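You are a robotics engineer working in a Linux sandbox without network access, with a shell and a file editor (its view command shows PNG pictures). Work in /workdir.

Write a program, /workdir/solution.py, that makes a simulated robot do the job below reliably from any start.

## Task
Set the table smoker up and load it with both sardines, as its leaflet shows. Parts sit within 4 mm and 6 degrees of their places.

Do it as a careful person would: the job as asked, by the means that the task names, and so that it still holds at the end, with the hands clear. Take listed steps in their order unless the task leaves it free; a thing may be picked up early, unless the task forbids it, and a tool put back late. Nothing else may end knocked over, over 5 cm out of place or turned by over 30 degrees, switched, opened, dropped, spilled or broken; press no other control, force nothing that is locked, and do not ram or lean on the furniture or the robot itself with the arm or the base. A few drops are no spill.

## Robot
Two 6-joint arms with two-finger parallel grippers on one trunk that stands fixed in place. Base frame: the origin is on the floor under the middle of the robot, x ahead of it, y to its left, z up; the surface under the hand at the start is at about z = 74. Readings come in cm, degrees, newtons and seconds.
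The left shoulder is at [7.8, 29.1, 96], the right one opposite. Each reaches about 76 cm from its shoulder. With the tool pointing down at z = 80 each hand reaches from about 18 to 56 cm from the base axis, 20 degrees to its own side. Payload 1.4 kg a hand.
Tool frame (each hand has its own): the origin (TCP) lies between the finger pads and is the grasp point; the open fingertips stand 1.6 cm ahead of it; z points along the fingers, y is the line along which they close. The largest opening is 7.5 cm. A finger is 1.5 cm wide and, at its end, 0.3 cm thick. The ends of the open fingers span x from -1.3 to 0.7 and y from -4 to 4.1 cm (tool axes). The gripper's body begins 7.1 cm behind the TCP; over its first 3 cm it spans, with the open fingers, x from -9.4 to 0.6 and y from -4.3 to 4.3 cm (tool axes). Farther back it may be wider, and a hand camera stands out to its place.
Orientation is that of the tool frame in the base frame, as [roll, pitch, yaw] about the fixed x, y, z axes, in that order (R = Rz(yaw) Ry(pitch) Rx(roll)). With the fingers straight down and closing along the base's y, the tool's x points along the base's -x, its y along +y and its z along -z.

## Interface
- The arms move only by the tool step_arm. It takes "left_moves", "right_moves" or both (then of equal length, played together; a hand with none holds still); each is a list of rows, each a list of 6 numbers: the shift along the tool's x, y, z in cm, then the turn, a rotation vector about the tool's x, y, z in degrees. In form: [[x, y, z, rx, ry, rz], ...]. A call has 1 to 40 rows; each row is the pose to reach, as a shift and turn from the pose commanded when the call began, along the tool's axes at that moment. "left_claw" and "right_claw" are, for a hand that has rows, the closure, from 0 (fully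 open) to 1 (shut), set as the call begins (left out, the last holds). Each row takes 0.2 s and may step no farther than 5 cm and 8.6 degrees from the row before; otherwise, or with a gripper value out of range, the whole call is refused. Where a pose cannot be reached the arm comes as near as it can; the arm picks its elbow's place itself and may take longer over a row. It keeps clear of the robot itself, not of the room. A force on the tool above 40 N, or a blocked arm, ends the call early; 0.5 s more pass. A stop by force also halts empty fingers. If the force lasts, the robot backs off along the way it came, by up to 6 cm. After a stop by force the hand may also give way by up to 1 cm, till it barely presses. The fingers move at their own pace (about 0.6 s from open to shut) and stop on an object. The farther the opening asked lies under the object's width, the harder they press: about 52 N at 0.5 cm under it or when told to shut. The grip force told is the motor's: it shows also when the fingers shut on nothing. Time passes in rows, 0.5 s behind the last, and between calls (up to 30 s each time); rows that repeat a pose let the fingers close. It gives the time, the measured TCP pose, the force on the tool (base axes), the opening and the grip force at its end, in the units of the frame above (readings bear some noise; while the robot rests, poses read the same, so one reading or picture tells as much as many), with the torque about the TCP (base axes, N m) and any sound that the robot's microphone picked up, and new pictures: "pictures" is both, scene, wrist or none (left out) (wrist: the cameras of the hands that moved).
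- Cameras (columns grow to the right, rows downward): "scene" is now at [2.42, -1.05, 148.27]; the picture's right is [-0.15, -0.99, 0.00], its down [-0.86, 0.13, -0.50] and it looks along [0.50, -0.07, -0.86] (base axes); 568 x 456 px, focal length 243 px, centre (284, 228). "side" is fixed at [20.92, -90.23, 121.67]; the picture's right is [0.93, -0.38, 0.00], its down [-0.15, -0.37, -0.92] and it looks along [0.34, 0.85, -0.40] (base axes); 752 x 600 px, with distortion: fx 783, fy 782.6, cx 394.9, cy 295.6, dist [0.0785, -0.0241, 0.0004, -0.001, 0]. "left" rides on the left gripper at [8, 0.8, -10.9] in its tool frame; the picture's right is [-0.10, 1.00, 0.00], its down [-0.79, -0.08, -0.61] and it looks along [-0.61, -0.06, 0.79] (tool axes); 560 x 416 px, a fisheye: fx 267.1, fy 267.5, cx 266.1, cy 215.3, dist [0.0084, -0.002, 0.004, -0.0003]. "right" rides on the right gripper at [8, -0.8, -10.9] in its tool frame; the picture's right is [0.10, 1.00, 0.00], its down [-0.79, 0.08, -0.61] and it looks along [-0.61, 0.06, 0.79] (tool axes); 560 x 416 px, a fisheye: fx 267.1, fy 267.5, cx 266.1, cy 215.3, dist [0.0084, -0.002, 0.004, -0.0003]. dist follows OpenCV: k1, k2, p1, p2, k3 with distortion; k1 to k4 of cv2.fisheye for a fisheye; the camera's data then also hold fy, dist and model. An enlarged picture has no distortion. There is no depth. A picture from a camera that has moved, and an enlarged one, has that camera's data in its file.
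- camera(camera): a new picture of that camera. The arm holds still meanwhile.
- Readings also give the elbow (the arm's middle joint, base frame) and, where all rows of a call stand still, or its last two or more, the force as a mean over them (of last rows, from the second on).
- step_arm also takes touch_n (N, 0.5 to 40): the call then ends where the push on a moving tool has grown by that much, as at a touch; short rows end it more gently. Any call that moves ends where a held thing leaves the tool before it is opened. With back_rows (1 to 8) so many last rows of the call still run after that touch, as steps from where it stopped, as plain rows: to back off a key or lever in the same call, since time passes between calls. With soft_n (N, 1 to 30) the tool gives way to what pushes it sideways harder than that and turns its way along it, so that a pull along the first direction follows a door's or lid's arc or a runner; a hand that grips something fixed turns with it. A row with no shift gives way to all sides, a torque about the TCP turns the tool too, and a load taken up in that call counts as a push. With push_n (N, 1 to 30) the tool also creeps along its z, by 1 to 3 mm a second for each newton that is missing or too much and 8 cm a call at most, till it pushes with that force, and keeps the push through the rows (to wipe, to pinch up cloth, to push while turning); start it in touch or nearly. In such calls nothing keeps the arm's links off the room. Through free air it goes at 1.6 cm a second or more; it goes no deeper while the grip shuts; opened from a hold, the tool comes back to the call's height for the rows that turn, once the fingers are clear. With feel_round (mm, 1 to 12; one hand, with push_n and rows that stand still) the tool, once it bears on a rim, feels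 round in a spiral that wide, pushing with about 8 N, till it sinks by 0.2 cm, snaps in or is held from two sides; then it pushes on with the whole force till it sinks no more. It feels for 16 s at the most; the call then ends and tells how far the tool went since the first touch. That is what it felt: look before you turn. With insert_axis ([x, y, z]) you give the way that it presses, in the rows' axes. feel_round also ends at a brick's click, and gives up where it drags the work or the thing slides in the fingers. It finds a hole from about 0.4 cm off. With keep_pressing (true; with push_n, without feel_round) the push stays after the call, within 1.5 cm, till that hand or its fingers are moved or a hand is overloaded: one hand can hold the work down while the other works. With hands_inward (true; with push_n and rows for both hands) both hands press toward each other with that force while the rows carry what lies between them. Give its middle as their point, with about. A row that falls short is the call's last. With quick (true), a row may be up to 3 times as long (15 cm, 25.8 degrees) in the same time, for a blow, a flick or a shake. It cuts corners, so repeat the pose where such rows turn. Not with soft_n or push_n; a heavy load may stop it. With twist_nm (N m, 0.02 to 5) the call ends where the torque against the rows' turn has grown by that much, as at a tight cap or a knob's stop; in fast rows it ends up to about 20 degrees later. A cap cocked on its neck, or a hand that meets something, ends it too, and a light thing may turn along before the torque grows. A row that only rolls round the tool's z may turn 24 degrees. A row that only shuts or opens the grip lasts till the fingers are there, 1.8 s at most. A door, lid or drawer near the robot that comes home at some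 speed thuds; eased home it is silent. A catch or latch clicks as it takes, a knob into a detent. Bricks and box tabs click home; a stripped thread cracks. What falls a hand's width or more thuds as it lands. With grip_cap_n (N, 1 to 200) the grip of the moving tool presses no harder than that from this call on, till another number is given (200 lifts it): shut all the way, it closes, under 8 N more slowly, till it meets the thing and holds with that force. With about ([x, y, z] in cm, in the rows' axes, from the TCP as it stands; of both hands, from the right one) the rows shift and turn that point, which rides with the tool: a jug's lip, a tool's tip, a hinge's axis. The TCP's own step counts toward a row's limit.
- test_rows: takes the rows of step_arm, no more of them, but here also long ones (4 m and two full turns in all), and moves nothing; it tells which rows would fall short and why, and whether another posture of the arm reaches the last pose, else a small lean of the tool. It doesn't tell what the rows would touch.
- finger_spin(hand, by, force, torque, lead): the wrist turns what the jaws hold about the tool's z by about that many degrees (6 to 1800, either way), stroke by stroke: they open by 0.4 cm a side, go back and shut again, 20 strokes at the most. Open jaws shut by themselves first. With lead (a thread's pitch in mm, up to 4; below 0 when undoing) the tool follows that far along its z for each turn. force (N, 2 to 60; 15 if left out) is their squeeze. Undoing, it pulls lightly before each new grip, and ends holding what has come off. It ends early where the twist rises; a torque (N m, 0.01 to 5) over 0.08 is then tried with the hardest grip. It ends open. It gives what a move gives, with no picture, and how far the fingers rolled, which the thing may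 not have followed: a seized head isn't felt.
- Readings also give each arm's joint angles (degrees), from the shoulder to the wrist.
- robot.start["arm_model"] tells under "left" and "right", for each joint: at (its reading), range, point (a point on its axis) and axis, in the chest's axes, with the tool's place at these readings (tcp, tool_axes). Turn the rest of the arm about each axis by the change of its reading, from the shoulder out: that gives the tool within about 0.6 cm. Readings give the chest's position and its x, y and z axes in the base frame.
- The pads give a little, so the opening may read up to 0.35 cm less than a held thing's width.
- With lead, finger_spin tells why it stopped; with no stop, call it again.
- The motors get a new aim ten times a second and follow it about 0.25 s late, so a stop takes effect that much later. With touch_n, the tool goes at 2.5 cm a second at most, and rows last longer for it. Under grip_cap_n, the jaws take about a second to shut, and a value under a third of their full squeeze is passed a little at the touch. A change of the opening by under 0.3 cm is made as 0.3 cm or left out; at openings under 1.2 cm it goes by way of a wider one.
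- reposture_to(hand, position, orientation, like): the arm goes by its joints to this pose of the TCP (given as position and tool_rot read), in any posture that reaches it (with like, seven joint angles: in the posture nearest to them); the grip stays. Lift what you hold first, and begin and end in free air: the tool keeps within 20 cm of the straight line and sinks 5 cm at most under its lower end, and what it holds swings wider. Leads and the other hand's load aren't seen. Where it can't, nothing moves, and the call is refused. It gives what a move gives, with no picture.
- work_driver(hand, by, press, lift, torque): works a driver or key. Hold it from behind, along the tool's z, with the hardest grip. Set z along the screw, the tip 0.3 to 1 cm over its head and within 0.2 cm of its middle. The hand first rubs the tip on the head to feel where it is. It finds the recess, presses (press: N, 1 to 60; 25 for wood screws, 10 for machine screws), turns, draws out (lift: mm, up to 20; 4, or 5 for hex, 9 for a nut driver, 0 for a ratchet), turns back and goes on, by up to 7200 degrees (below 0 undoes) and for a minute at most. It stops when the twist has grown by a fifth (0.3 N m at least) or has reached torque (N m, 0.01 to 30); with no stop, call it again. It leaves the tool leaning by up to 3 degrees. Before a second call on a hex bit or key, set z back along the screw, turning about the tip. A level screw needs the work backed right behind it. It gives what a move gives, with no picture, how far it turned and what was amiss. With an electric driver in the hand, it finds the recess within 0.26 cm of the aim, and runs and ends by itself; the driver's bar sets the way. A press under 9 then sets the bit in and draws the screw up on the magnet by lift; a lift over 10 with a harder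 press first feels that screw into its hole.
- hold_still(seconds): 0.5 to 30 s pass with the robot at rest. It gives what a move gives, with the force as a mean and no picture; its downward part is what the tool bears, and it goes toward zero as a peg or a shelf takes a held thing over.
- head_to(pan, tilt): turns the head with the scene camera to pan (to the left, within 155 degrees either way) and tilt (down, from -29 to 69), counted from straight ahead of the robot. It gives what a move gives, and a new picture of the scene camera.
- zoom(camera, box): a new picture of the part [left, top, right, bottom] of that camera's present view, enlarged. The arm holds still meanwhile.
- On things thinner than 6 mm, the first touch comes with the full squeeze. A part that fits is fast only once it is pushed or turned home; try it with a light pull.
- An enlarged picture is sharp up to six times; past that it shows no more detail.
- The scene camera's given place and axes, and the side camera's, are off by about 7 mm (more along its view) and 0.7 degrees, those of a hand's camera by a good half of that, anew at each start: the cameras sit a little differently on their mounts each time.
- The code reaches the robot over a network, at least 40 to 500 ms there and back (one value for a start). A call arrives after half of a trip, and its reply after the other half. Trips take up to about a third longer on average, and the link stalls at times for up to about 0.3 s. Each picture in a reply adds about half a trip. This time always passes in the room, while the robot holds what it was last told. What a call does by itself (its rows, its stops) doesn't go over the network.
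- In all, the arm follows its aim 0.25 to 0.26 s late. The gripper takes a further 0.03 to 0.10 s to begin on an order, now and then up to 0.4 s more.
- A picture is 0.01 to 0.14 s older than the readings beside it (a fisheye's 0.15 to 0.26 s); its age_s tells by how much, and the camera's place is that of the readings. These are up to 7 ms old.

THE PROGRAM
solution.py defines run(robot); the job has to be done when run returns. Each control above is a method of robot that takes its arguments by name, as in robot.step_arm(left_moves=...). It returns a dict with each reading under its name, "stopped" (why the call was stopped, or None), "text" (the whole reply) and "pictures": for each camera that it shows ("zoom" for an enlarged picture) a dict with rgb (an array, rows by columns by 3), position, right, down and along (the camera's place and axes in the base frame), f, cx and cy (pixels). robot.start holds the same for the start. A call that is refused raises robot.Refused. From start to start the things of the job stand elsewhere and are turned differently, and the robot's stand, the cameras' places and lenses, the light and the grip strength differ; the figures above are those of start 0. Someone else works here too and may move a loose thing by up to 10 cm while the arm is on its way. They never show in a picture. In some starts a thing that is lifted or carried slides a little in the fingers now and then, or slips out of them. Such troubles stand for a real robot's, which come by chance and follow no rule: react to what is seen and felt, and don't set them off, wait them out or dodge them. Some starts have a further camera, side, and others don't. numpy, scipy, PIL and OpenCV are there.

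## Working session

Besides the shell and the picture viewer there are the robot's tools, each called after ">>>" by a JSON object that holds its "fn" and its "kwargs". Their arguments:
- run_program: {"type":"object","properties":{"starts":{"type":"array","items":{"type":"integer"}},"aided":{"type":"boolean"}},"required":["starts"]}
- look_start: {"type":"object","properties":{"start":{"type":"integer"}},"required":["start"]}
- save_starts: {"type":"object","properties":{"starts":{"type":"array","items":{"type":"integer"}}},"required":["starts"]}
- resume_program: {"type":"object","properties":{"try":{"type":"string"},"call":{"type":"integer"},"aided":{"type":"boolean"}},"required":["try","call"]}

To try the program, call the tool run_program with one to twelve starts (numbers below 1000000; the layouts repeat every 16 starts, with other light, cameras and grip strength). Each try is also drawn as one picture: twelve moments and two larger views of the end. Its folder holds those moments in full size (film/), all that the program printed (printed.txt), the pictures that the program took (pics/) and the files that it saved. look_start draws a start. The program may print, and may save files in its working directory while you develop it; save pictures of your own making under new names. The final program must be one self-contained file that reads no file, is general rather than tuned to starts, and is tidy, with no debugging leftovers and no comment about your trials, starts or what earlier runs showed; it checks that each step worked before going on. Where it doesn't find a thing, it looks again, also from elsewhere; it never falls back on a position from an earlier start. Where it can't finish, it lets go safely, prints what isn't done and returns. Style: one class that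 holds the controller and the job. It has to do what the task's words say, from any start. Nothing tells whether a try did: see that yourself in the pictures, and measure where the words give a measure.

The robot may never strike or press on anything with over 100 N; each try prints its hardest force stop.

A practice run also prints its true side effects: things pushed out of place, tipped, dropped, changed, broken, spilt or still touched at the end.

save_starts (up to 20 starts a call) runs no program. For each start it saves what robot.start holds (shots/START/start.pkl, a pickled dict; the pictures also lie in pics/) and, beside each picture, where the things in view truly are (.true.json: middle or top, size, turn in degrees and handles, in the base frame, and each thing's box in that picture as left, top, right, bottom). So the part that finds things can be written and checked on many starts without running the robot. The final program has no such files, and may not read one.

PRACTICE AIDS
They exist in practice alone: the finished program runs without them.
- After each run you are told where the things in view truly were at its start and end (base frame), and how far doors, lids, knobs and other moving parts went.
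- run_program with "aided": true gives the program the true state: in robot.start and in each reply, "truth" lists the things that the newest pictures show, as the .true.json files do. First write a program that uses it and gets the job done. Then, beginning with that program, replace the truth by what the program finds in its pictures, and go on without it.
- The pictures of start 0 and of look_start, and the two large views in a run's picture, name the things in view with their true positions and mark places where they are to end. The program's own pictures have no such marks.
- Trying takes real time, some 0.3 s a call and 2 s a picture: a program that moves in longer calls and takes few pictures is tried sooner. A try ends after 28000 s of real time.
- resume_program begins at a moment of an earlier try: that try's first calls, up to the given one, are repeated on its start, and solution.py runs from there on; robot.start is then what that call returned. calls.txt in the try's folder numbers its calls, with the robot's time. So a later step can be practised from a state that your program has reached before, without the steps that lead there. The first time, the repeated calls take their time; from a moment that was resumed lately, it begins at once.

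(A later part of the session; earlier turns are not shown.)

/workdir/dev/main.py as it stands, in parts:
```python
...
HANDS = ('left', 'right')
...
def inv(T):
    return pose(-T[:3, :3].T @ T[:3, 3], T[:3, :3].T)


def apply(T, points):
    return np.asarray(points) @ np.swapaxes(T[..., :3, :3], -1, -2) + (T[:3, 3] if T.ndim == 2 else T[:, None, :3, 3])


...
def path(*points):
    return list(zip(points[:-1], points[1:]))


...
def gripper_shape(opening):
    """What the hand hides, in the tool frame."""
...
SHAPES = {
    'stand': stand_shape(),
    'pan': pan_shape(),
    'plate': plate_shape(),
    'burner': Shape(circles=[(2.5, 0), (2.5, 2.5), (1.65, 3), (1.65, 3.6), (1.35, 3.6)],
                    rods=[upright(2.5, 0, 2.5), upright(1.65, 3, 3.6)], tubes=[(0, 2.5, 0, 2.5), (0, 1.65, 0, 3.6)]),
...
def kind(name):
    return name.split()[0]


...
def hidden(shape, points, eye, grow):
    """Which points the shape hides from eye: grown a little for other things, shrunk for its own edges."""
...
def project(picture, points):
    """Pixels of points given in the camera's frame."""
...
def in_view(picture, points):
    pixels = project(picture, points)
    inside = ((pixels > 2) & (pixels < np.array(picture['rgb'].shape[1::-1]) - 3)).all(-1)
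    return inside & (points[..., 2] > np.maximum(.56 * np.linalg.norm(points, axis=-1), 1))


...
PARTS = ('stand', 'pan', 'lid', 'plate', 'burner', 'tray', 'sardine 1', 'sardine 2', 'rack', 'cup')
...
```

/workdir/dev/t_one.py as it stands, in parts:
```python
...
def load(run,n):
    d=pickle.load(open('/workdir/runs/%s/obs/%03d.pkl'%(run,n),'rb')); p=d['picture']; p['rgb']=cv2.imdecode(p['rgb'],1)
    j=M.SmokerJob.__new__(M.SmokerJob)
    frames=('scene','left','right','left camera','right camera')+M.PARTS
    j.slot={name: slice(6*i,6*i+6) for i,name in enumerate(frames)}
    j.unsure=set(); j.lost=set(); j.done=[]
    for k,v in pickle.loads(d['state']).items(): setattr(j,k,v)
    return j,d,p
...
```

View /workdir/v/roll.png

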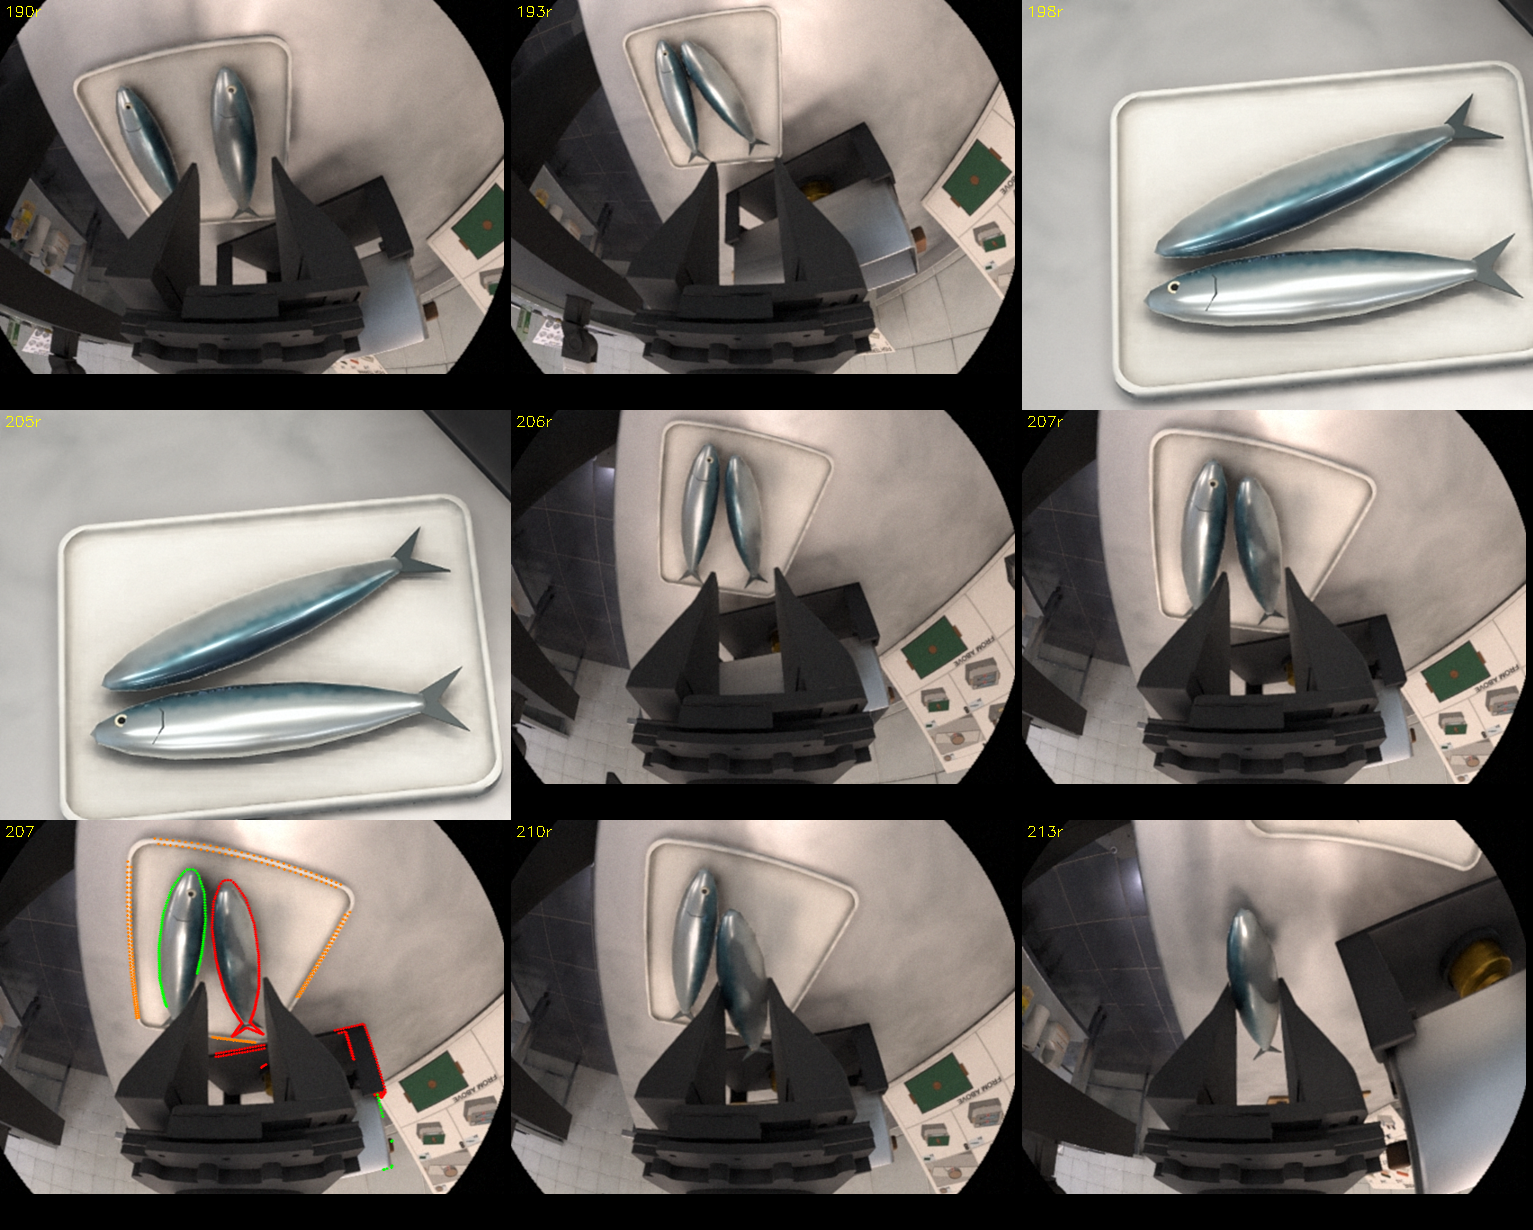

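```bash
cd /workdir/dev; cat > t_teal.py <<'EOF'
import sys,glob,os,pickle,numpy as np,cv2
import main as M
from main import *
def teal(picture,T,blockers):
    out=[]
    light=np.log(cv2.blur(picture['rgb'],(3,3))+30.)
    t=light[...,1:].mean(2)-light[...,0]
    for y in (-1.05,-.85,-.6,-.3,0,.3,.6,.85,1.05):
        pts=np.array([(x,y,.8+.78*np.sqrt(1-(y/1.3)**2)) for x in np.arange(-4,1.6,.25)])
        ok=in_view(picture,apply(T,pts))
        for shape,B,m in blockers: ok&=~hidden(shape,apply(inv(B)@T,pts),inv(B)[:3,3],m)
        if ok.sum()<10: out.append(np.nan); continue
        u,v=project(picture,apply(T,pts[ok])).round().astype(int).T
        out.append(np.median(t[v,u]))
    return out
res=[]
runs=sorted(glob.glob('/workdir/runs/03[2-9]_start*'))[int(sys.argv[1])::2]
for r in runs:
    run=os.path.basename(r)
    for f in sorted(glob.glob(r+'/obs/*.pkl')):
        d=pickle.load(open(f,'rb'))
        names=[n for n in d['focus'] if kind(n)=='sardine']
        if not names: continue
        st=pickle.loads(d['state']); p=d['picture']; p['rgb']=cv2.imdecode(p['rgb'],1); A=d['after']
        for name in names:
            if name not in A: continue
            bl=[(SHAPES[kind(o)],A[o],.08) for o in A if o in PARTS and o!=name]+[(gripper_shape(d['opening'][h]),A[h],.3) for h in HANDS]
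            sh=d.get('shares',{}).get(name)
            res.append((run,int(os.path.basename(f)[:3]),d['camera'],name,sh,st['parent'].get(name),name in st['unsure'],inv(A[name])[:3,3],teal(p,A[name],bl)))
pickle.dump(res,open('/tmp/teal%s.pkl'%sys.argv[1],'wb'))
EOF
python3 -c "
import pickle
d=pickle.load(open('/workdir/runs/039_start137/obs/205.pkl','rb')); print(d.keys()); print({k:v for k,v in d.items() if k not in('picture','state','after')})"
export OMP_NUM_THREADS=1; (timeout 500 python3 t_teal.py 0 & timeout 500 python3 t_teal.py 1; wait); ls -la /tmp/teal*
```

```text
dict_keys(['camera', 'picture', 'focus', 'state', 'after', 'opening'])
{'camera': 'scene', 'focus': ['sardine 1'], 'opening': {'left': 3.29, 'right': 1.84}}
-rw-r--r-- 1 agent agent 236124 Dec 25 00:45 /tmp/teal0.pkl
-rw-r--r-- 1 agent agent 253047 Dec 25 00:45 /tmp/teal1.pkl
```

```bash
cd /workdir/dev; cat > t_teal2.py <<'EOF'
import pickle,numpy as np
np.set_printoptions(linewidth=200,suppress=True,precision=2)
R=pickle.load(open('/tmp/teal0.pkl','rb'))+pickle.load(open('/tmp/teal1.pkl','rb'))
print(len(R))
for cam in ('scene','hand'):
  for par in (None,'pan','held'):
    S=[r for r in R if (r[2]=='scene')==(cam=='scene') and (r[5]==par or par=='held' and r[5] in('left','right')) and not (r[0]=='039_start137' and r[3]=='sardine 1' and r[1]>192)]
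    if not S: continue
    t=np.array([r[-1] for r in S]); t=t-np.nanmedian(t,1)[:,None]
    print(cam,par,len(S),np.nanmedian(t,0))
    s=np.nanmean(t[:,6:8],1)-np.nanmean(t[:,1:3],1)
    print('   ',np.nanpercentile(s,[0,1,2,5,25,50,75,100]),np.isnan(s).sum())
    for i in np.argsort(s)[:6]: print('      ',S[i][0],S[i][1],S[i][3],S[i][6],S[i][7],t[i],'%.3f'%s[i])
for r in R:
    if r[0]=='039_start137' and r[3]=='sardine 1' and r[1]>192:
        t=np.array(r[-1]); print(r[1],r[2],r[5],r[7],t,'%.3f'%(np.nanmean(t[6:8])-np.nanmean(t[1:3])))
EOF
python3 t_teal2.py 2>/dev/null
```

```text
2029
scene None 207 [-0.03 -0.03 -0.03 -0.01  0.    0.06  0.23  0.2   0.04]
    [-0.02  0.2   0.21  0.21  0.23  0.24  0.25  0.29] 0
       039_start121 242 sardine 2 True [-17.66 -31.55  77.56] [-0.    0.    0.02  0.02  0.02  0.02 -0.   -0.01 -0.04] -0.015
       039_start139 273 sardine 2 False [ -1.91 -44.34  76.38] [-0.02 -0.03  0.   -0.02  0.01  0.06  0.22  0.16 -0.01] 0.202
       039_start121 8 sardine 2 False [  2.05 -41.23  76.34] [-0.01 -0.03  0.02 -0.01  0.    0.07  0.23  0.16 -0.01] 0.203
       039_start139 8 sardine 2 False [ -2.1  -44.78  75.94] [-0.02 -0.02  0.   -0.02  0.    0.06  0.22  0.17 -0.  ] 0.206
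       038_start111 68 sardine 1 False [  5.49 -31.55  74.71] [-0.01 -0.02  0.   -0.01  0.01  0.11  0.24  0.15 -0.04] 0.208
       038_start105 105 sardine 1 False [  2.3  -40.13  75.86] [-0.02 -0.03  0.   -0.    0.01  0.07  0.24  0.16 -0.03] 0.211
scene pan 231 [-0.04 -0.03 -0.02 -0.02  0.    0.07  0.22  0.18  0.05]
    [0.11 0.13 0.13 0.16 0.2  0.23 0.25 0.3 ] 77
       036_start84 226 sardine 1 False [  3.26 -47.8   64.13] [-0.02  0.   -0.01 -0.01  0.01  0.14  0.19  0.02 -0.03] 0.112
       036_start92 209 sardine 1 True [ -4.83 -52.41  61.09] [-0.06  0.02 -0.03 -0.02  0.    0.11  0.19  0.03 -0.  ] 0.119
       036_start92 210 sardine 1 False [ -4.75 -49.34  63.76] [-0.04 -0.02  0.   -0.03 -0.01  0.07  0.19  0.06  0.01] 0.133
       036_start84 203 sardine 1 True [  2.88 -49.64  62.75] [-0.03  0.   -0.01 -0.02  0.    0.1   0.19  0.06 -0.01] 0.134
       036_start84 205 sardine 1 False [  3.09 -47.85  64.11] [-0.02  0.   -0.   -0.01  0.01  0.1   0.21  0.06 -0.  ] 0.135
       039_start126 160 sardine 1 True [ -0.23 -50.93  62.98] [-0.05 -0.02 -0.02  0.    0.02  0.09  0.19  0.06 -0.03] 0.143
scene held 526 [-0.01 -0.02 -0.02 -0.03 -0.02  0.    0.12  0.11  0.  ]
    [-0.07 -0.07 -0.07 -0.05  0.04  0.19  0.24  0.33] 482
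       039_start122 247 sardine 2 False [55.37 -0.43 59.88] [  nan  0.03  0.04  0.04 -0.01 -0.03 -0.03 -0.03  0.01] -0.066
       039_start122 245 sardine 2 False [54.71 -1.3  59.27] [  nan  0.03  0.03  0.04  0.04 -0.03 -0.04 -0.03 -0.03] -0.066
       039_start138 217 sardine 2 False [53.75 -0.89 59.9 ] [  nan -0.    0.    0.    0.01  0.03 -0.05 -0.05 -0.05] -0.053
       039_start138 219 sardine 2 False [53.77 -1.02 60.45] [  nan -0.    0.    0.    0.02  0.02 -0.05 -0.05 -0.05] -0.053
       039_start138 221 sardine 2 False [55.08  0.25 60.98] [  nan  0.02  0.03  0.03  0.04 -0.03 -0.03 -0.03 -0.02] -0.052
       039_start138 225 sardine 2 False [55.13  0.38 63.11] [  nan  0.03  0.03  0.04  0.01 -0.03 -0.02 -0.02 -0.01] -0.052
hand None 320 [-0.04 -0.02 -0.01 -0.01  0.    0.03  0.15  0.16  0.09]
    [-0.04  0.09  0.11  0.12  0.15  0.17  0.19  0.23] 0
       039_start121 238 sardine 2 True [-11.84   1.13  18.34] [ 0.02  0.02  0.01  0.01  0.   -0.01 -0.02 -0.03 -0.04] -0.041
       036_start83 158 sardine 1 False [-12.46   0.32  14.96] [-0.09  0.    0.01 -0.08 -0.11 -0.08  0.09  0.08  0.  ] 0.080
       039_start127 165 sardine 1 False [11.11  0.28  8.68] [-0.09 -0.02 -0.01  0.   -0.    0.01  0.08  0.07  0.02] 0.088
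       039_start126 143 sardine 1 False [12.36  0.72  7.54] [-0.04 -0.01 -0.   -0.    0.    0.03  0.09  0.09  0.05] 0.094
       039_start121 247 sardine 2 False [11.49  0.82  8.68] [-0.03 -0.02 -0.01 -0.    0.    0.    0.08  0.08  0.02] 0.095
       039_start137 244 sardine 2 False [10.91  0.73  8.76] [-0.08 -0.02 -0.    0.   -0.01  0.02  0.09  0.08  0.01] 0.098
hand pan 96 [-0.04 -0.03 -0.02 -0.02  0.    0.04  0.18  0.21  0.18]
    [0.13 0.14 0.14 0.16 0.21 0.22 0.23 0.25] 0
       039_start121 270 sardine 2 False [12.37  0.71  9.05] [-0.03 -0.05 -0.04 -0.02  0.    0.03  0.1   0.08  0.07] 0.131
       039_start155 328 sardine 1 False [11.1   0.85  7.97] [-0.03 -0.04 -0.04 -0.02  0.    0.02  0.08  0.12  0.13] 0.138
       038_start105 252 sardine 2 False [11.65  0.71  8.98] [ 0.   -0.   -0.   -0.02 -0.    0.05  0.15  0.13  0.08] 0.143
       039_start139 304 sardine 1 False [11.68  0.46  8.57] [-0.04 -0.04 -0.02 -0.01  0.    0.03  0.13  0.11  0.12] 0.149
       036_start83 203 sardine 2 True [-11.31   0.35  15.41] [-0.06  0.   -0.   -0.05 -0.06  0.    0.16  0.15  0.13] 0.155
       039_start155 327 sardine 1 False [11.25  0.88  9.51] [-0.04 -0.04 -0.03 -0.02  0.    0.02  0.1   0.15  0.14] 0.160
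hand held 606 [-0.01 -0.02 -0.02 -0.01 -0.    0.02  0.13  0.16  0.08]
    [0.05 0.07 0.09 0.11 0.14 0.17 0.2  0.29] 0
       039_start127 169 sardine 1 False [11.12  0.17  8.63] [  nan -0.01  0.    0.   -0.01 -0.02  0.05  0.05   nan] 0.052
       039_start127 171 sardine 1 False [11.12  0.1   8.59] [  nan -0.01  0.    0.   -0.01 -0.02  0.04  0.05   nan] 0.054
       039_start127 167 sardine 1 False [11.12  0.25  8.78] [  nan -0.01  0.    0.   -0.01 -0.02  0.04  0.06   nan] 0.054
       036_start83 162 sardine 1 False [-12.83   0.04   8.72] [  nan  0.05  0.01 -0.04 -0.03 -0.01  0.11  0.08 -0.08] 0.066
       039_start155 358 sardine 2 False [11.23  1.18  7.27] [  nan -0.03 -0.03 -0.04 -0.02  0.02  0.05  0.03  0.04] 0.067
       039_start126 147 sardine 1 False [12.29  0.82  7.58] [  nan -0.01 -0.   -0.    0.    0.02  0.08  0.05   nan] 0.069
193 left camera None [-10.86   1.37  20.21] [-0.08 -0.08 -0.1  -0.1  -0.1  -0.1  -0.1  -0.1  -0.09] -0.009
196 scene None [  2.48 -39.28  75.41] [ 0.02 -0.   -0.03 -0.03 -0.04 -0.03 -0.03 -0.03 -0.03] -0.014
197 scene None [-45.05 -28.87  74.46] [nan nan nan nan nan nan nan nan nan] nan
198 scene None [-10.69 -37.16  74.06] [ 0.26  0.25  0.24  0.26  0.08  0.03  0.01 -0.01 -0.02] -0.243
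199 scene None [-10.69 -37.15  74.06] [ 0.25  0.25  0.24  0.26  0.08  0.04  0.   -0.01 -0.02] -0.246
200 scene None [46.21 43.99 74.46] [nan nan nan nan nan nan nan nan nan] nan
201 scene None [-47.04 -43.89  74.46] [nan nan nan nan nan nan nan nan nan] nan
202 scene None [39.17 50.54 74.46] [nan nan nan nan nan nan nan nan nan] nan
203 scene None [-57.25 -29.28  46.81] [-0.02 -0.02 -0.01 -0.02 -0.01 -0.01 -0.02 -0.01 -0.01] -0.004
204 scene None [  5.23 -53.62  63.54] [ 0.24  0.25  0.26  0.08  0.04  0.01 -0.01 -0.01 -0.02] -0.264
205 scene None [-15.01 -57.65  58.82] [ 0.22  0.25  0.17  0.05  0.02  0.   -0.01 -0.02 -0.03] -0.226
206 left camera None [-10.98   1.05  17.5 ] [ 0.11  0.21  0.17  0.06 -0.01 -0.03 -0.05 -0.07 -0.08] -0.244
207 left camera None [-10.99   0.84  12.51] [ 0.11  0.17  0.16  0.09 -0.   -0.02 -0.05 -0.06 -0.08] -0.219
208 left camera None [-11.08   1.06  11.91] [ 0.11  0.17  0.17  0.08 -0.   -0.02 -0.04 -0.06 -0.08] -0.225
209 left camera None [-10.97   1.08  10.3 ] [ 0.16  0.22  0.18  0.08  0.01 -0.01 -0.03 -0.05 -0.07] -0.240
210 left camera left [-11.71   1.17   9.73] [  nan  0.19  0.16  0.08 -0.   -0.02 -0.04 -0.05   nan] -0.217
211 left camera left [-11.7    1.02   9.83] [  nan  0.17  0.18  0.05 -0.02 -0.03 -0.05 -0.06   nan] -0.230
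212 scene left [-17.97 -31.17  69.86] [nan nan nan nan nan nan nan nan nan] nan
213 left camera left [-11.71   0.9    9.74] [  nan  0.15  0.15  0.05 -0.02 -0.04 -0.06 -0.06   nan] -0.211
214 scene left [-18.28 -31.44  71.95] [nan nan nan nan nan nan nan nan nan] nan
215 left camera None [-12.2    0.5   14.38] [ 0.16  0.2   0.21  0.03 -0.02 -0.04 -0.06 -0.06 -0.07] -0.266
218 scene None [-20.12 -41.59  68.17] [ 0.28  0.22  0.24  0.08  0.02  0.01  0.   -0.02 -0.03] -0.233
219 right camera None [12.02  0.26 15.45] [ 0.2   0.23  0.27  0.1   0.02  0.   -0.02 -0.04 -0.05] -0.280
220 right camera None [11.76  0.75 10.87] [ 0.18  0.22  0.26  0.14  0.05  0.04  0.02 -0.03 -0.04] -0.243
221 right camera None [11.73  0.86 10.44] [ 0.18  0.22  0.26  0.14  0.05  0.05  0.02 -0.01 -0.05] -0.232
222 right camera None [12.19  0.63  8.74] [0.13 0.17 0.23 0.19 0.08 0.06 0.05 0.04 0.01] -0.156
223 right camera right [11.92  0.57  8.81] [ nan 0.16 0.22 0.18 0.08 0.06 0.05 0.03  nan] -0.149
224 right camera right [11.88  0.54  8.82] [  nan  0.05  0.11  0.1   0.02 -0.   -0.02 -0.05   nan] -0.119
225 scene right [ 25.79 -51.68  51.22] [nan nan nan nan nan nan nan nan nan] nan
226 right camera right [11.79 -0.82  9.38] [  nan  0.08  0.12  0.04 -0.   -0.02 -0.04   nan   nan] -0.143
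227 scene right [ 38.73 -37.1   57.04] [nan nan nan nan nan nan nan nan nan] nan
228 right camera right [11.75 -0.97  9.22] [ 0.01  0.08  0.12  0.03 -0.   -0.03 -0.04   nan   nan] -0.142
229 scene right [ 36.54 -39.65  57.58] [nan nan nan nan nan nan nan nan nan] nan
230 right camera right [11.73 -1.09  9.2 ] [ 0.02  0.07  0.12  0.04 -0.   -0.03 -0.05   nan   nan] -0.144
231 scene right [ 34.99 -39.64  60.39] [nan nan nan nan nan nan nan nan nan] nan
232 right camera right [11.71 -1.13  9.2 ] [ 0.07  0.09  0.11  0.04 -0.   -0.03 -0.04   nan   nan] -0.143
233 scene right [ 34.99 -39.91  61.93] [nan nan nan nan nan nan nan nan nan] nan
234 right camera right [11.71 -1.15  9.2 ] [ 0.06  0.09  0.12  0.03 -0.   -0.02 -0.03   nan   nan] -0.139
235 scene right [ 34.85 -39.95  62.42] [nan nan nan nan nan nan nan nan nan] nan
236 right camera pan [11.22 -1.18 14.97] [ 0.18  0.2   0.23  0.1   0.01 -0.01  0.   -0.01 -0.04] -0.216
239 scene pan [ 31.58 -47.34  59.26] [ 0.2   0.28  0.23  0.07  0.05  0.03  0.01 -0.   -0.  ] -0.252
240 scene pan [ 34.35 -38.32  64.1 ] [ 0.18  0.25  0.29  0.11  0.05  0.04  0.01 -0.    0.  ] -0.266
288 scene pan [ 33.95 -38.66  64.18] [nan nan nan nan nan nan nan nan nan] nan
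```

```bash
cd /workdir; sed -n 60,156p src/p1_geometry.py; cat dev/inject.py; grep -n "cup_upside_down\|orient_cup\|faces_as_taken" -r dev/tracer.py dev/*.py | grep -v "^dev/main.py\|^dev/_e" | head
```

```text
def spread(shift, angle):
    """Covariance of a nudge with these standard deviations."""
    return np.diag(np.r_[np.ones(3) * shift, np.ones(3) * np.radians(angle)] ** 2)


def lever(arm):
    """How a nudge of a body acts at a point that far from its pivot."""
    return np.block([[np.eye(3), np.cross(np.eye(3), arm).T], [np.zeros((3, 3)), np.eye(3)]])


def both(T):
    """T's axes, for both halves of a nudge."""
    return np.kron(np.eye(2), T[:3, :3])


def turned(covariance, T):
    return both(T) @ covariance @ both(T).T


def tool(position, side=180, lean=0):
    """Fingers down, the hand's camera on the given side, the hand leaning toward it."""
    return flat(*position, side) @ pose(axes=np.diag([1., -1, -1]) @ turn([0, -np.radians(lean), 0]))


# ---------------------------------------------------------------- arm

UPPER_ARM, FOREARM, WRIST, HAND, ROLL_OFFSET, STRAIGHT_ELBOW = 26.4, 25.22, 7.39, 16.6, 4.44, 13.74
SHOULDER = {'left': np.array([6., 30, 96]), 'right': np.array([6., -30, 96])}
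BODY_FRONT = 19
HAND_CORNERS = np.array([(x, side * y, z) for x, y, z in ((10, 2, -12), (1, 4.5, -7), (-9.4, 4.5, -7))
                         for side in (-1, 1)])


def joints(hand, T):
    """Six joint angles for tool poses, and seventh the distance from shoulder to wrist."""
    x, z = T[..., :3, 0], T[..., :3, 2]
    wrist = T[..., :3, 3] - ROLL_OFFSET * x - HAND * z - SHOULDER[hand]
    swing = np.arctan2(wrist[..., 1], wrist[..., 0])
    ahead = np.stack([np.cos(swing), np.sin(swing), 0 * swing], -1)
    pitch = np.arctan2((z * ahead).sum(-1), z[..., 2]) % (2 * np.pi)
    sideways = np.arcsin(np.clip(z[..., 1] * ahead[..., 0] - z[..., 0] * ahead[..., 1], -1, 1))
    out = np.hypot(wrist[..., 0], wrist[..., 1]) - 2 - WRIST * np.sin(pitch)
    up = wrist[..., 2] - WRIST * np.cos(pitch)
    span = np.hypot(out, up)
    bend = np.arccos(np.clip((span ** 2 - UPPER_ARM ** 2 - FOREARM ** 2) / (2 * UPPER_ARM * FOREARM), -1, 1))
    shoulder = np.arctan2(out, up) - np.arctan2(FOREARM * np.sin(bend), UPPER_ARM + FOREARM * np.cos(bend))
    unrolled = ahead * np.cos(pitch)[..., None] - np.array([0, 0, 1.]) * np.sin(pitch)[..., None]
    roll = np.arctan2((np.cross(unrolled, x) * z).sum(-1), (unrolled * x).sum(-1))
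    elbow = bend + np.radians(STRAIGHT_ELBOW)
    angles = np.stack([swing, shoulder, elbow, pitch - shoulder - elbow, sideways, roll], -1)
    return np.concatenate([np.degrees(angles), span[..., None]], -1)


def forward(hand, q):
    """The tool pose at these joint angles."""
    swing, shoulder, elbow, wrist, sideways, roll = np.radians(q[:6])
    ahead, across = np.array([np.cos(swing), np.sin(swing), 0]), np.array([-np.sin(swing), np.cos(swing), 0])

    def link(angle):
        return ahead * np.sin(angle) + np.array([0, 0, np.cos(angle)])

    pitch = shoulder + elbow + wrist
    place = (SHOULDER[hand] + 2 * ahead + UPPER_ARM * link(shoulder) + WRIST * link(pitch)
             + FOREARM * link(shoulder + elbow - np.radians(STRAIGHT_ELBOW)))
    z, unrolled = link(pitch) * np.cos(sideways) + across * np.sin(sideways), link(pitch + np.pi / 2)
    x = unrolled * np.cos(roll) + np.cross(z, unrolled) * np.sin(roll)
    return pose(place + ROLL_OFFSET * x + HAND * z, np.c_[x, np.cross(z, x), z])


def strain(hand, T):
    """Grows as tool poses near the arm's limits or the robot's body; infinite a little beyond them."""
    inward = -(T[..., 0, :3] @ HAND_CORNERS.T).min(-1) - T[..., 0, 3]
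    q = np.concatenate([np.abs(joints(hand, T)[..., 3:]), inward[..., None]], -1)
    easy, limit = np.array([72, 45, 90, 46, -BODY_FRONT - 2.5]), np.array([85, 75, 113, 50.6, -BODY_FRONT])
    over = np.maximum((q - easy) / (limit - easy), 0)
    return np.where(over.max(-1) < 1.15, (over ** 3 + 10 * np.maximum(over - 1, 0)) @ [1, 1, 1, 2, 1], np.inf)


def within_reach(hand, T):
    """The joint angles for a tool pose, leant outward a little and then drawn toward the shoulder as far as needed."""
    toward = np.r_[SHOULDER[hand][:2] - T[:2, 3], 0]
    toward /= np.linalg.norm(toward)
    steps = [np.r_[toward * max(0, .4 * (n - 4)), np.radians(min(n, 4)) * np.cross([0, 0, 1], toward)]
             for n in np.arange(0, 24, .5)]
    q = joints(hand, np.array([nudge(T, step) for step in steps]))
    return q[np.argmax((q[:, 6] < 51.4) & (np.abs(q[:, 3]) < 86.5)), :6]


def eased(start, goal, pace):
    """Tool poses from start to goal, about pace apart; the camera swings round on the robot's side."""
    sides = [np.degrees(np.arctan2(T[0, 1], -T[1, 1])) % 360 for T in (start, goal)]
    A, B = (pose(T[:3, 3], (flat(yaw=-side) @ T)[:3, :3]) for T, side in zip((start, goal), sides))
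    step, swing = between(A, B), sides[1] - sides[0]
    length = max(np.linalg.norm(step[:3]), np.hypot(swing, np.degrees(np.linalg.norm(step[3:]))) / 2.5)
    shares = np.linspace(0, 1, int(1.5 * length / pace) + 2 + 2 * (length > .3))[1:]
    return [pose(T[:3, 3], (flat(yaw=sides[0] + swing * share) @ T)[:3, :3])
            for share in shares ** 2 * (3 - 2 * shares) for T in [nudge(A, step * share)]]
"""inject.py run n"""
from t_find import *
import shutil
run,n=sys.argv[1],int(sys.argv[2])
shutil.copy(glob.glob('/workdir/runs/%s*/obs/%03d.pkl'%(run,n))[0],'/workdir/dev/inject.pkl')
pickle.dump(rebuilt(run,n).ground,open('/workdir/dev/ground.pkl','wb'))
dev/t_find.py:8:    j.slot={name:slice(6*i,6*i+6) for i,name in enumerate(frames)}; j.cup_upside_down=False; j.shunned=[]; j.flips=[0,180]; j.hold=None; j.placings=dict.fromkeys(STEPS,0)
dev/t_jump.py:14:            j=m.SmokerJob.__new__(m.SmokerJob); j.__dict__.update(pickle.loads(d['state'])); j.cup_upside_down=False
```

```bash
cd /workdir; cat dev/tracer.py; grep -n "reposture" runs/039_start137/calls.txt | tail -12
```

```text
"""development wrapper: logs what main.SmokerJob does into trace.txt and a tape for replay"""
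import main, pickle, time, traceback, os, builtins
from main import *
np.set_printoptions(linewidth=220,suppress=True)
NAME={'smoker stand':'stand','spirit burner':'burner','smoke pan':'pan','wood chip cup':'cup','drip plate':'plate','wire rack':'rack','smoker lid':'lid','sardine tray':'tray','sardine':'sardine'}
MID={'stand':3.7,'burner':1.8,'pan':3.9,'cup':1,'plate':1.7,'rack':1.5,'sardine':.8,'lid':1.9,'tray':.45}
def f(a,n=2): return '['+' '.join('%.*f'%(n,v) for v in np.ravel(a)).replace('0.','.') +']' if n==2 and np.abs(a).max()<9.9 else '['+' '.join('%.*f'%(n,v) for v in np.ravel(a))+']'
def six(d): return f(d[:3])+f(np.degrees(d[3:]),1)
def lean(g): return -round(np.degrees(np.arctan2(g.pose[2,0],-g.pose[2,2])))
def centre(s,n): return apply(s.world(n),[0,0,MID[kind(n)]])
def true_of(s,truth,n):
    c=[t for t in truth or () if NAME.get(t['name'])==kind(n)]
    if not c: return None
    t=min(c,key=lambda t:np.linalg.norm(t['centre']-centre(s,n)))
    return t if kind(n)!='sardine' or np.linalg.norm(t['centre']-centre(s,n))<4 else None
def rel_error(s,truth,a,b):
    """error of a's place relative to b, in b's axes, and of the relative yaw; true relative place"""
    A,B=true_of(s,truth,a),true_of(s,truth,b)
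    if not A or not B: return None
    tr=flat(yaw=-B['yaw'])[:3,:3]@(np.array(A['centre'])-B['centre']); e=flat(yaw=-heading(s.world(b)))[:3,:3]@(centre(s,a)-centre(s,b))
    if abs((B['yaw']-heading(s.world(b))+180)%360-180)>90: tr=tr*[-1,-1,1]
    y=((heading(s.world(a))-heading(s.world(b)))-(A['yaw']-B['yaw'])+90)%180-90
    return np.r_[e-tr,y*(kind(a) not in ROUND)],np.r_[tr[:2],tr[2]+MID[kind(b)]-MID[kind(a)]-SEATS[kind(a)].height,((A['yaw']-B['yaw']+90)%180-90)*(kind(a) not in ROUND),A.get('tilt',0)]
class Traced(SmokerJob):
    def __init__(s,robot):
        s.out=open('trace.txt','w'); s.n=0; s.t0=time.time(); s.clock=0; s.moves=[]; s.events=[]; s.truth=None; s.tape=[]; s.jumps=[]; s.inobs=False; s.trims=0; s.depth=0
        main.print=lambda *a:(isinstance(a[0],Exception) and type(a[0]) is not RuntimeError and (s.log('ODD',traceback.format_exc()),builtins.print('ODD',repr(a[0]))),s.log('TROUBLE',' '.join(map(str,a))[:90]),s.events.append((round(s.clock),' '.join(map(str,a)).replace('hand was stopped: stopped in row','').replace('the ','')[:46])))
        super().__init__(robot)
    def log(s,*a): builtins.print(*a,file=s.out,flush=True)
    def taped(s,op,*a,fn=None):
        if not s.depth: s.tape.append((op,a,dict(unsure=set(s.unsure),lost=set(s.lost),given_scene=s.given.get('scene'),known=set(s.local),done=list(s.done))))
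        s.depth+=1
        try: return fn()
        finally: s.depth-=1
    def note(s,r):
        s.clock=r.get('clock',s.clock); s.reply=r; s.truth=r.get('truth',s.truth)
        odd={k:v for k,v in r.items() if 'reach' in k or 'sound' in k or 'heard' in k or 'micro' in k}
        if odd: s.log('  !!',odd)
        return s.taped('note',{k:v for k,v in r.items() if k not in('pictures','text','truth','arm_model')},fn=lambda:SmokerJob.note(s,r))
    def put(s,name,parent,T,c):
        old=s.relative(parent,name)[0] if name in s.local and name in PARTS and not (parent and name in s.chain(parent)) else None
        s.taped('put',name,parent,T,c,old,fn=lambda:SmokerJob.put(s,name,parent,T,c))
    def lay_flat(s,*a): s.taped('lay_flat',*a,fn=lambda:SmokerJob.lay_flat(s,*a))
    def doubt(s,name,c):
        if s.inobs and np.any(c): s.jumps.append(name)
        s.taped('doubt',name,c,fn=lambda:SmokerJob.doubt(s,name,c))
    def look(s,hand,*focus):
        r=s.robot.camera(camera=hand); s.truth=r.get('truth',s.truth)
        return s.observe(hand+' camera',r['pictures'][hand],focus)
    def enlarge(s,points):
        z=s.robot.zoom
        class R:
            def zoom(_,**k):
                r=z(**k); s.truth=r.get('truth',s.truth); return r
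        keep,s.robot=s.robot,R()
        try: return super().enlarge(points)
        finally: s.robot=keep
    def observe(s,camera,picture,focus):
        s.n+=1; before={n:s.world(n) for n in s.local}; s.jumps=[]; s.inobs=True
        state=pickle.dumps({k:getattr(s,k) for k in('parent','local','given','covariance','opening','unsure','done','lost')})
        sh=s.taped('observe',camera,s.n,focus,s.truth,fn=lambda:SmokerJob.observe(s,camera,picture,focus)); s.inobs=False
        os.makedirs('obs',exist_ok=True)
        pickle.dump(dict(camera=camera,picture={k:(v if k!='rgb' else cv2.imencode('.png',v)[1]) for k,v in picture.items()},focus=focus,state=state,after={n:inv(s.world(camera))@s.world(n) for n in s.local},opening=dict(s.opening)),open('obs/%03d.pkl'%s.n,'wb'))
        h=camera.split()[0]
        txt=' '.join('%s%s%s%.0f'%(n[:3]+n[-1]*(' ' in n),'J'*(n in s.jumps),'*' if n in focus else ' ',100*v*LEAST_SHARE[kind(n)]) for n,v in sh.items() if n in focus or v<.6)
        mv=' '.join(six(between(inv(before[camera])@before[n],inv(s.world(camera))@s.world(n))) for n in focus[:1] if n in s.local)
        e=rel_error(s,s.truth,*focus[:2]) if len(focus)>=2 and h=='scene' else None
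        s.log('   #%d %s %s %s'%(s.n,h[0],txt+' handJ*'*any(x in s.jumps for x in HANDS),mv),'err'+f(e[0][:3])+'%.1f'%e[0][3] if e else '')
        return sh
    def drive(s,hand,route):
        q0=joints(hand,s.given[hand])[:6]
        super().drive(hand,route)
        q1=joints(hand,s.given[hand])[:6]; e=between(forward(hand,route[-1]),s.given[hand])
        s.moves.append(dict(hand=hand,q0=q0,route=np.array(route),q1=q1,aim=joints(hand,s.command[hand])[:6],free=not getattr(s,'low',0),load=[n for n in PARTS if n in s.local and s.parent[n]==hand],sag=s.sag(hand,q1),F=s.reply.get(hand+'_wrist_force'),lag=s.lag[hand].copy()))
        s.log('     drive' if len(route)==3 else '  move',hand[0],len(route),'dq',f(route[-1]-q0,1),'qerr',f(q1-route[-1],1),'err',f(e[:3]),'F',f(s.reply[hand+'_wrist_force'],0))
    def state(s,frame,points,goal):
        m=s.miss(frame,points,goal); return '%s side %.2f z%s'%(f(m.mean(0)[:2]),np.linalg.norm(m[:,:2],axis=1).max(),f([-m[:,2].max(),-m[:,2].min()]))
    def trim(s,frame,points,goal,w):
        s.trims+=1; r=super().trim(frame,points,goal,w); s.log('      ->',s.state(frame,points,goal),'' if r else 'stall'); return r
    def steer(s,frame,points,goal,watch,a):
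        t=s.trims; super().steer(frame,points,goal,watch,a); s.log(' steer',frame,s.trims-t,s.state(frame,points,goal()))
    def lower(s,frame,points,above,level,a):
        t=s.trims; s.low=1
        try: h=super().lower(frame,points,above,level,a)
        finally: s.low=0
        s.log(' lower',frame,'%.1f'%level,s.trims-t,s.state(frame,points,above(level)),'F',f(s.reply[s.holder(frame)+'_wrist_force'],0)); return h
    def relax(s,hand,lag):
        super().relax(hand,lag); s.log(' relax',hand)
    def grip(s,hand,opening,*a):
        super().grip(hand,opening,*a); s.log('  grip',hand,'%.1f'%opening,'->',s.opening[hand],s.reply[hand+'_grip_force'])
    def pick(s,name,hand,grasp):
        s.log('PICK',name,hand,'lean',lean(grasp),f(grasp.pose[:3,3],1),'side %.0f'%heading(s.world(name)@grasp.pose),'t=%.0f'%s.clock)
        return super().pick(name,hand,grasp)
    def seat(s,place,far):
        goal=s.world(SEATS[kind(s.hold.name)].support)@place
        s.log('SEAT',s.hold.name,'far' if far else 'NEAR',f(goal[:3,3],1),'strain %.1f'%strain(s.hold.hand,goal@inv(s.local[s.hold.name])))
        if not hasattr(s,'drops'): s.drops=eval(open('/workdir/dev/drops').read()) if os.path.exists('/workdir/dev/drops') else {}
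        if s.drops.get(s.hold.name):
            name,hand=s.hold[:2]; G=goal@flat(*s.drops[name].pop(0))@inv(s.local[name])
            s.travel(hand,flat(z=2)@G); s.watch_load(SEATS[kind(name)].support); s.move(hand,G); s.watch_load(SEATS[kind(name)].support); s.move(hand,G)
            s.grip(hand,s.opening[hand]+1.2); s.drop(); raise RuntimeError('test drop')
        if not far: s.events.append((round(s.clock),'reseat '+s.hold.name))
        return super().seat(place,far)
    def put_down(s,goal):
        s.log('PUT',s.hold.name,f(goal[:3,3],1),'%.0f'%heading(goal)); s.events.append((round(s.clock),'put '+s.hold.name))
        return super().put_down(goal)
    def drag(s,name,lane):
        a=inv(s.world('pan'))@s.world(name); super().drag(name,lane); r=True
        if r:
            b=inv(s.world('pan'))@s.world(name); s.log('DRAGGED',f(a[:3,3],1),'%.0f'%heading(a),'->',f(b[:3,3],1),'%.0f'%heading(b)); s.events.append((round(s.clock),'drag'))
        return r
    def drop(s):
        z=s.world(s.hold.name)[2,3]; super().drop(); s.log('DROP',s.hold.name,'from %.1f'%z,f(s.world(s.hold.name)[:3,3],1))
    def arrange(s):
        a=s.world('stand'); r=super().arrange()
        if r: s.log('ARRANGED',f(a[:2,3],1),'%.0f'%heading(a),'->',f(s.world('stand')[:2,3],1),'%.0f'%heading(s.world('stand')))
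        return r
    def to_do(s):
        r=super().to_do()
        return [] if os.path.exists('/workdir/dev/limit') and len(s.done)>=int(open('/workdir/dev/limit').read()) and not s.lost else r
    def take_stock(s):
        super().take_stock()
        bad=[]
        for n in PARTS:
            t=true_of(s,s.truth,n)
            if t and np.linalg.norm((centre(s,n)-t['centre'])[:2])>2.5: bad.append(n)
        if bad: s.log('WRONG',bad)
    def seated(s,name):
        r=super().seated(name); e=rel_error(s,s.truth,name,SEATS[kind(name)].support)
        if (name in s.done)!=r or (not r and s.offset(name)[0]<3): s.log('SEATED' if r else 'UNSEATED',name,f(s.offset(name)),'true '+f(e[1],1)+' err'+f(e[0]) if e else '')
        return r
    def find(s):
        names=[n for n in PARTS if n in s.lost]
        try: super().find()
        finally: s.log('FOUND',' '.join('%s%s%.0f'%(n[:3],f(s.world(n)[:2,3],0),heading(s.world(n))) for n in names if n not in s.lost),'missing',s.lost or '')
def run(robot):
    for h in HANDS:
        if h not in robot.start.setdefault('pictures',{}): robot.start['pictures'][h]=robot.camera(camera=h)['pictures'][h]
    j=Traced(robot)
    if os.path.exists('/workdir/dev/inject.pkl'):
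        for k,v in pickle.loads(pickle.load(open('/workdir/dev/inject.pkl','rb'))['state']).items():
            if k in('parent','local','covariance','unsure','done','lost'): setattr(j,k,v)
        j.ground=pickle.load(open('/workdir/dev/ground.pkl','rb'))
    try: j.run()
    except Exception:
        j.log(traceback.format_exc()); print(traceback.format_exc()[-400:])
    j.log('END')
    pickle.dump(j.moves,open('moves.pkl','wb')); pickle.dump((j.tape,{h:j.given[h+' camera'] for h in HANDS}),open('tape.pkl','wb'))
    print('done',len(j.done),'looks',j.n,'real %.0f'%(time.time()-j.t0),j.events)
123:123 226.2 s reposture_to
160:160 289.4 s reposture_to
239:239 405.6 s reposture_to
310:310 510.9 s reposture_to
322:322 533.1 s reposture_to
385:385 622.4 s reposture_to
438:438 704.9 s reposture_to
462:462 749.4 s reposture_to
506:506 827.3 s reposture_to
553:553 904.7 s reposture_to
601:601 982.6 s reposture_to
669:669 1092.5 s reposture_to
```

```bash
cd /workdir; rm -rf src_bak13; cp -r src src_bak13; cat dev/ed.py; sed -n 1,40p src/p2_shapes.py; cat dev/t_find.py
```

```text
class F:
    def __init__(s,n): import glob; s.p=glob.glob('/workdir/src/p%d_*.py'%n)[0] if isinstance(n,int) else n; s.s=open(s.p).read()
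    def sub(s,a,b):
        assert s.s.count(a)>=1,a
        s.s=s.s.replace(a,b); s.save(); return s
    def cut(s,a,b,new):
        i=s.s.index(a); j=s.s.index(b,i) if b else len(s.s); s.s=s.s[:i]+new+s.s[j:]; s.save(); return s
    def save(s): open(s.p,'w').write(s.s)


# ---------------------------------------------------------------- shapes
# Each has its origin in the middle of its foot and its x axis along its length. Lines, circles (radius, z) and the
# flanks of rods (end, end, radius) or of a fish's body (x, half width) are what a camera sees as edges; along gaps it
# should see none. Boxes and tubes (inner radius, outer radius, z0, z1) hide what is behind them; lattices hide other
# parts only.

Shape = namedtuple('Shape', 'lines boxes circles rods tubes body lattices gaps', defaults=((),) * 8)


def mirrored(items, axes=(0, 1)):
    items = [np.array(item, float) for item in items]
    for axis in axes:
        items += [item * np.where(np.arange(3) == axis, -1, 1) for item in items]
    return items


def path(*points):
    return list(zip(points[:-1], points[1:]))


def rectangle(x, y, z, corner=0.0):
    return (mirrored([((x, corner - y, z), (x, y - corner, z))], (0,))
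            + mirrored([((corner - x, y, z), (x - corner, y, z))], (1,)))


def block(x, y, z0, z1):
    return rectangle(x, y, z1) + rectangle(x, y, z0) + mirrored([((x, y, z0), (x, y, z1))])


def upright(radius, z0, z1):
    return (0, 0, z0), (0, 0, z1), radius


def stand_shape():
    post = (path((7.7, 6.4, .42), (7.7, 6.4, 7.4), (9.8, 6.4, 7.4), (9.8, 4.3, 7.4), (9.8, 4.3, .42))
            + path((7.7, 6, .42), (7.7, 6, 7.4), (9.4, 6, 7.4), (9.4, 4.3, 7.4), (9.4, 4.3, .42))
            + path((9.8, 6.4, 0), (9.8, 6.4, 7.4)))
    bar = [((x, -y, z), (x, y, z)) for x, y in ((7.25, 6), (9.8, 4.3)) for z in (5.75, 6.15)]
"""t_find.py run n [name]: search with the two overviews n, n+1"""
import sys,time,pickle
from ov import *
np.set_printoptions(linewidth=200,suppress=True,precision=1)
def rebuilt(run,n):
    d=load(run,n); j=SmokerJob.__new__(SmokerJob); j.__dict__.update(pickle.loads(d['state']))
    frames=('scene','left','right','left camera','right camera')+PARTS
    j.slot={name:slice(6*i,6*i+6) for i,name in enumerate(frames)}; j.cup_upside_down=False; j.shunned=[]; j.flips=[0,180]; j.hold=None; j.placings=dict.fromkeys(STEPS,0)
    e=pickle.loads(load(run,25)['state']) if glob.glob('/workdir/runs/%s*/obs/025.pkl'%run) else None
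    k=SmokerJob.__new__(SmokerJob); k.__dict__.update(e); j.ground=known_table(k.layout())
    return j
def search_with(run,n,name=None,verbose=True):
    j=rebuilt(run,n); pics=[load(run,n+i)['picture'] for i in (0,1)]
    if name: j.lost.add(name); j.unsure.add(name)
    j.viewpoints=lambda:iter([('scene',list(zip(pics,HALVES)))])
    j.close_up=lambda parts:max(pics,key=lambda p:in_view(p,apply(inv(j.world('scene'))@parts[0][1],SKELETON[kind(parts[0][0])]*1.2)).mean())
    c=j.confirm
    def confirm(name,camera,picture,T,cov,unsure):
        r=c(name,camera,picture,T,cov,unsure)
        if verbose: print('  confirm',name,T[:3,3],'%.0f tilt %.0f'%(heading(T),tilt(T)),r)
        return r
    j.confirm=confirm; lost=set(j.lost); t=time.time()
    try: j.find()
    except RuntimeError as e: print(e)
    for name in lost-j.lost: T=j.world(name); print(run,name,'at',apply(T,[0,0,1.7]),'heading %.0f tilt %.0f'%(heading(T),tilt(T)),'%.0f s'%(time.time()-t))
    return j,pics
if __name__=='__main__':
    j,pics=search_with(sys.argv[1],int(sys.argv[2]),*sys.argv[3:])
    ims=[draw(dict(picture=p,after={n:inv(j.world('scene'))@j.world(n) for n in j.local},opening=j.opening)) for p in pics]
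    h=max(i.shape[0] for i in ims); cv2.imwrite('/workdir/v/f_%s.png'%sys.argv[1],np.hstack([np.pad(i,((0,h-i.shape[0]),(0,0),(0,0))) for i in ims])[...,::-1])
```

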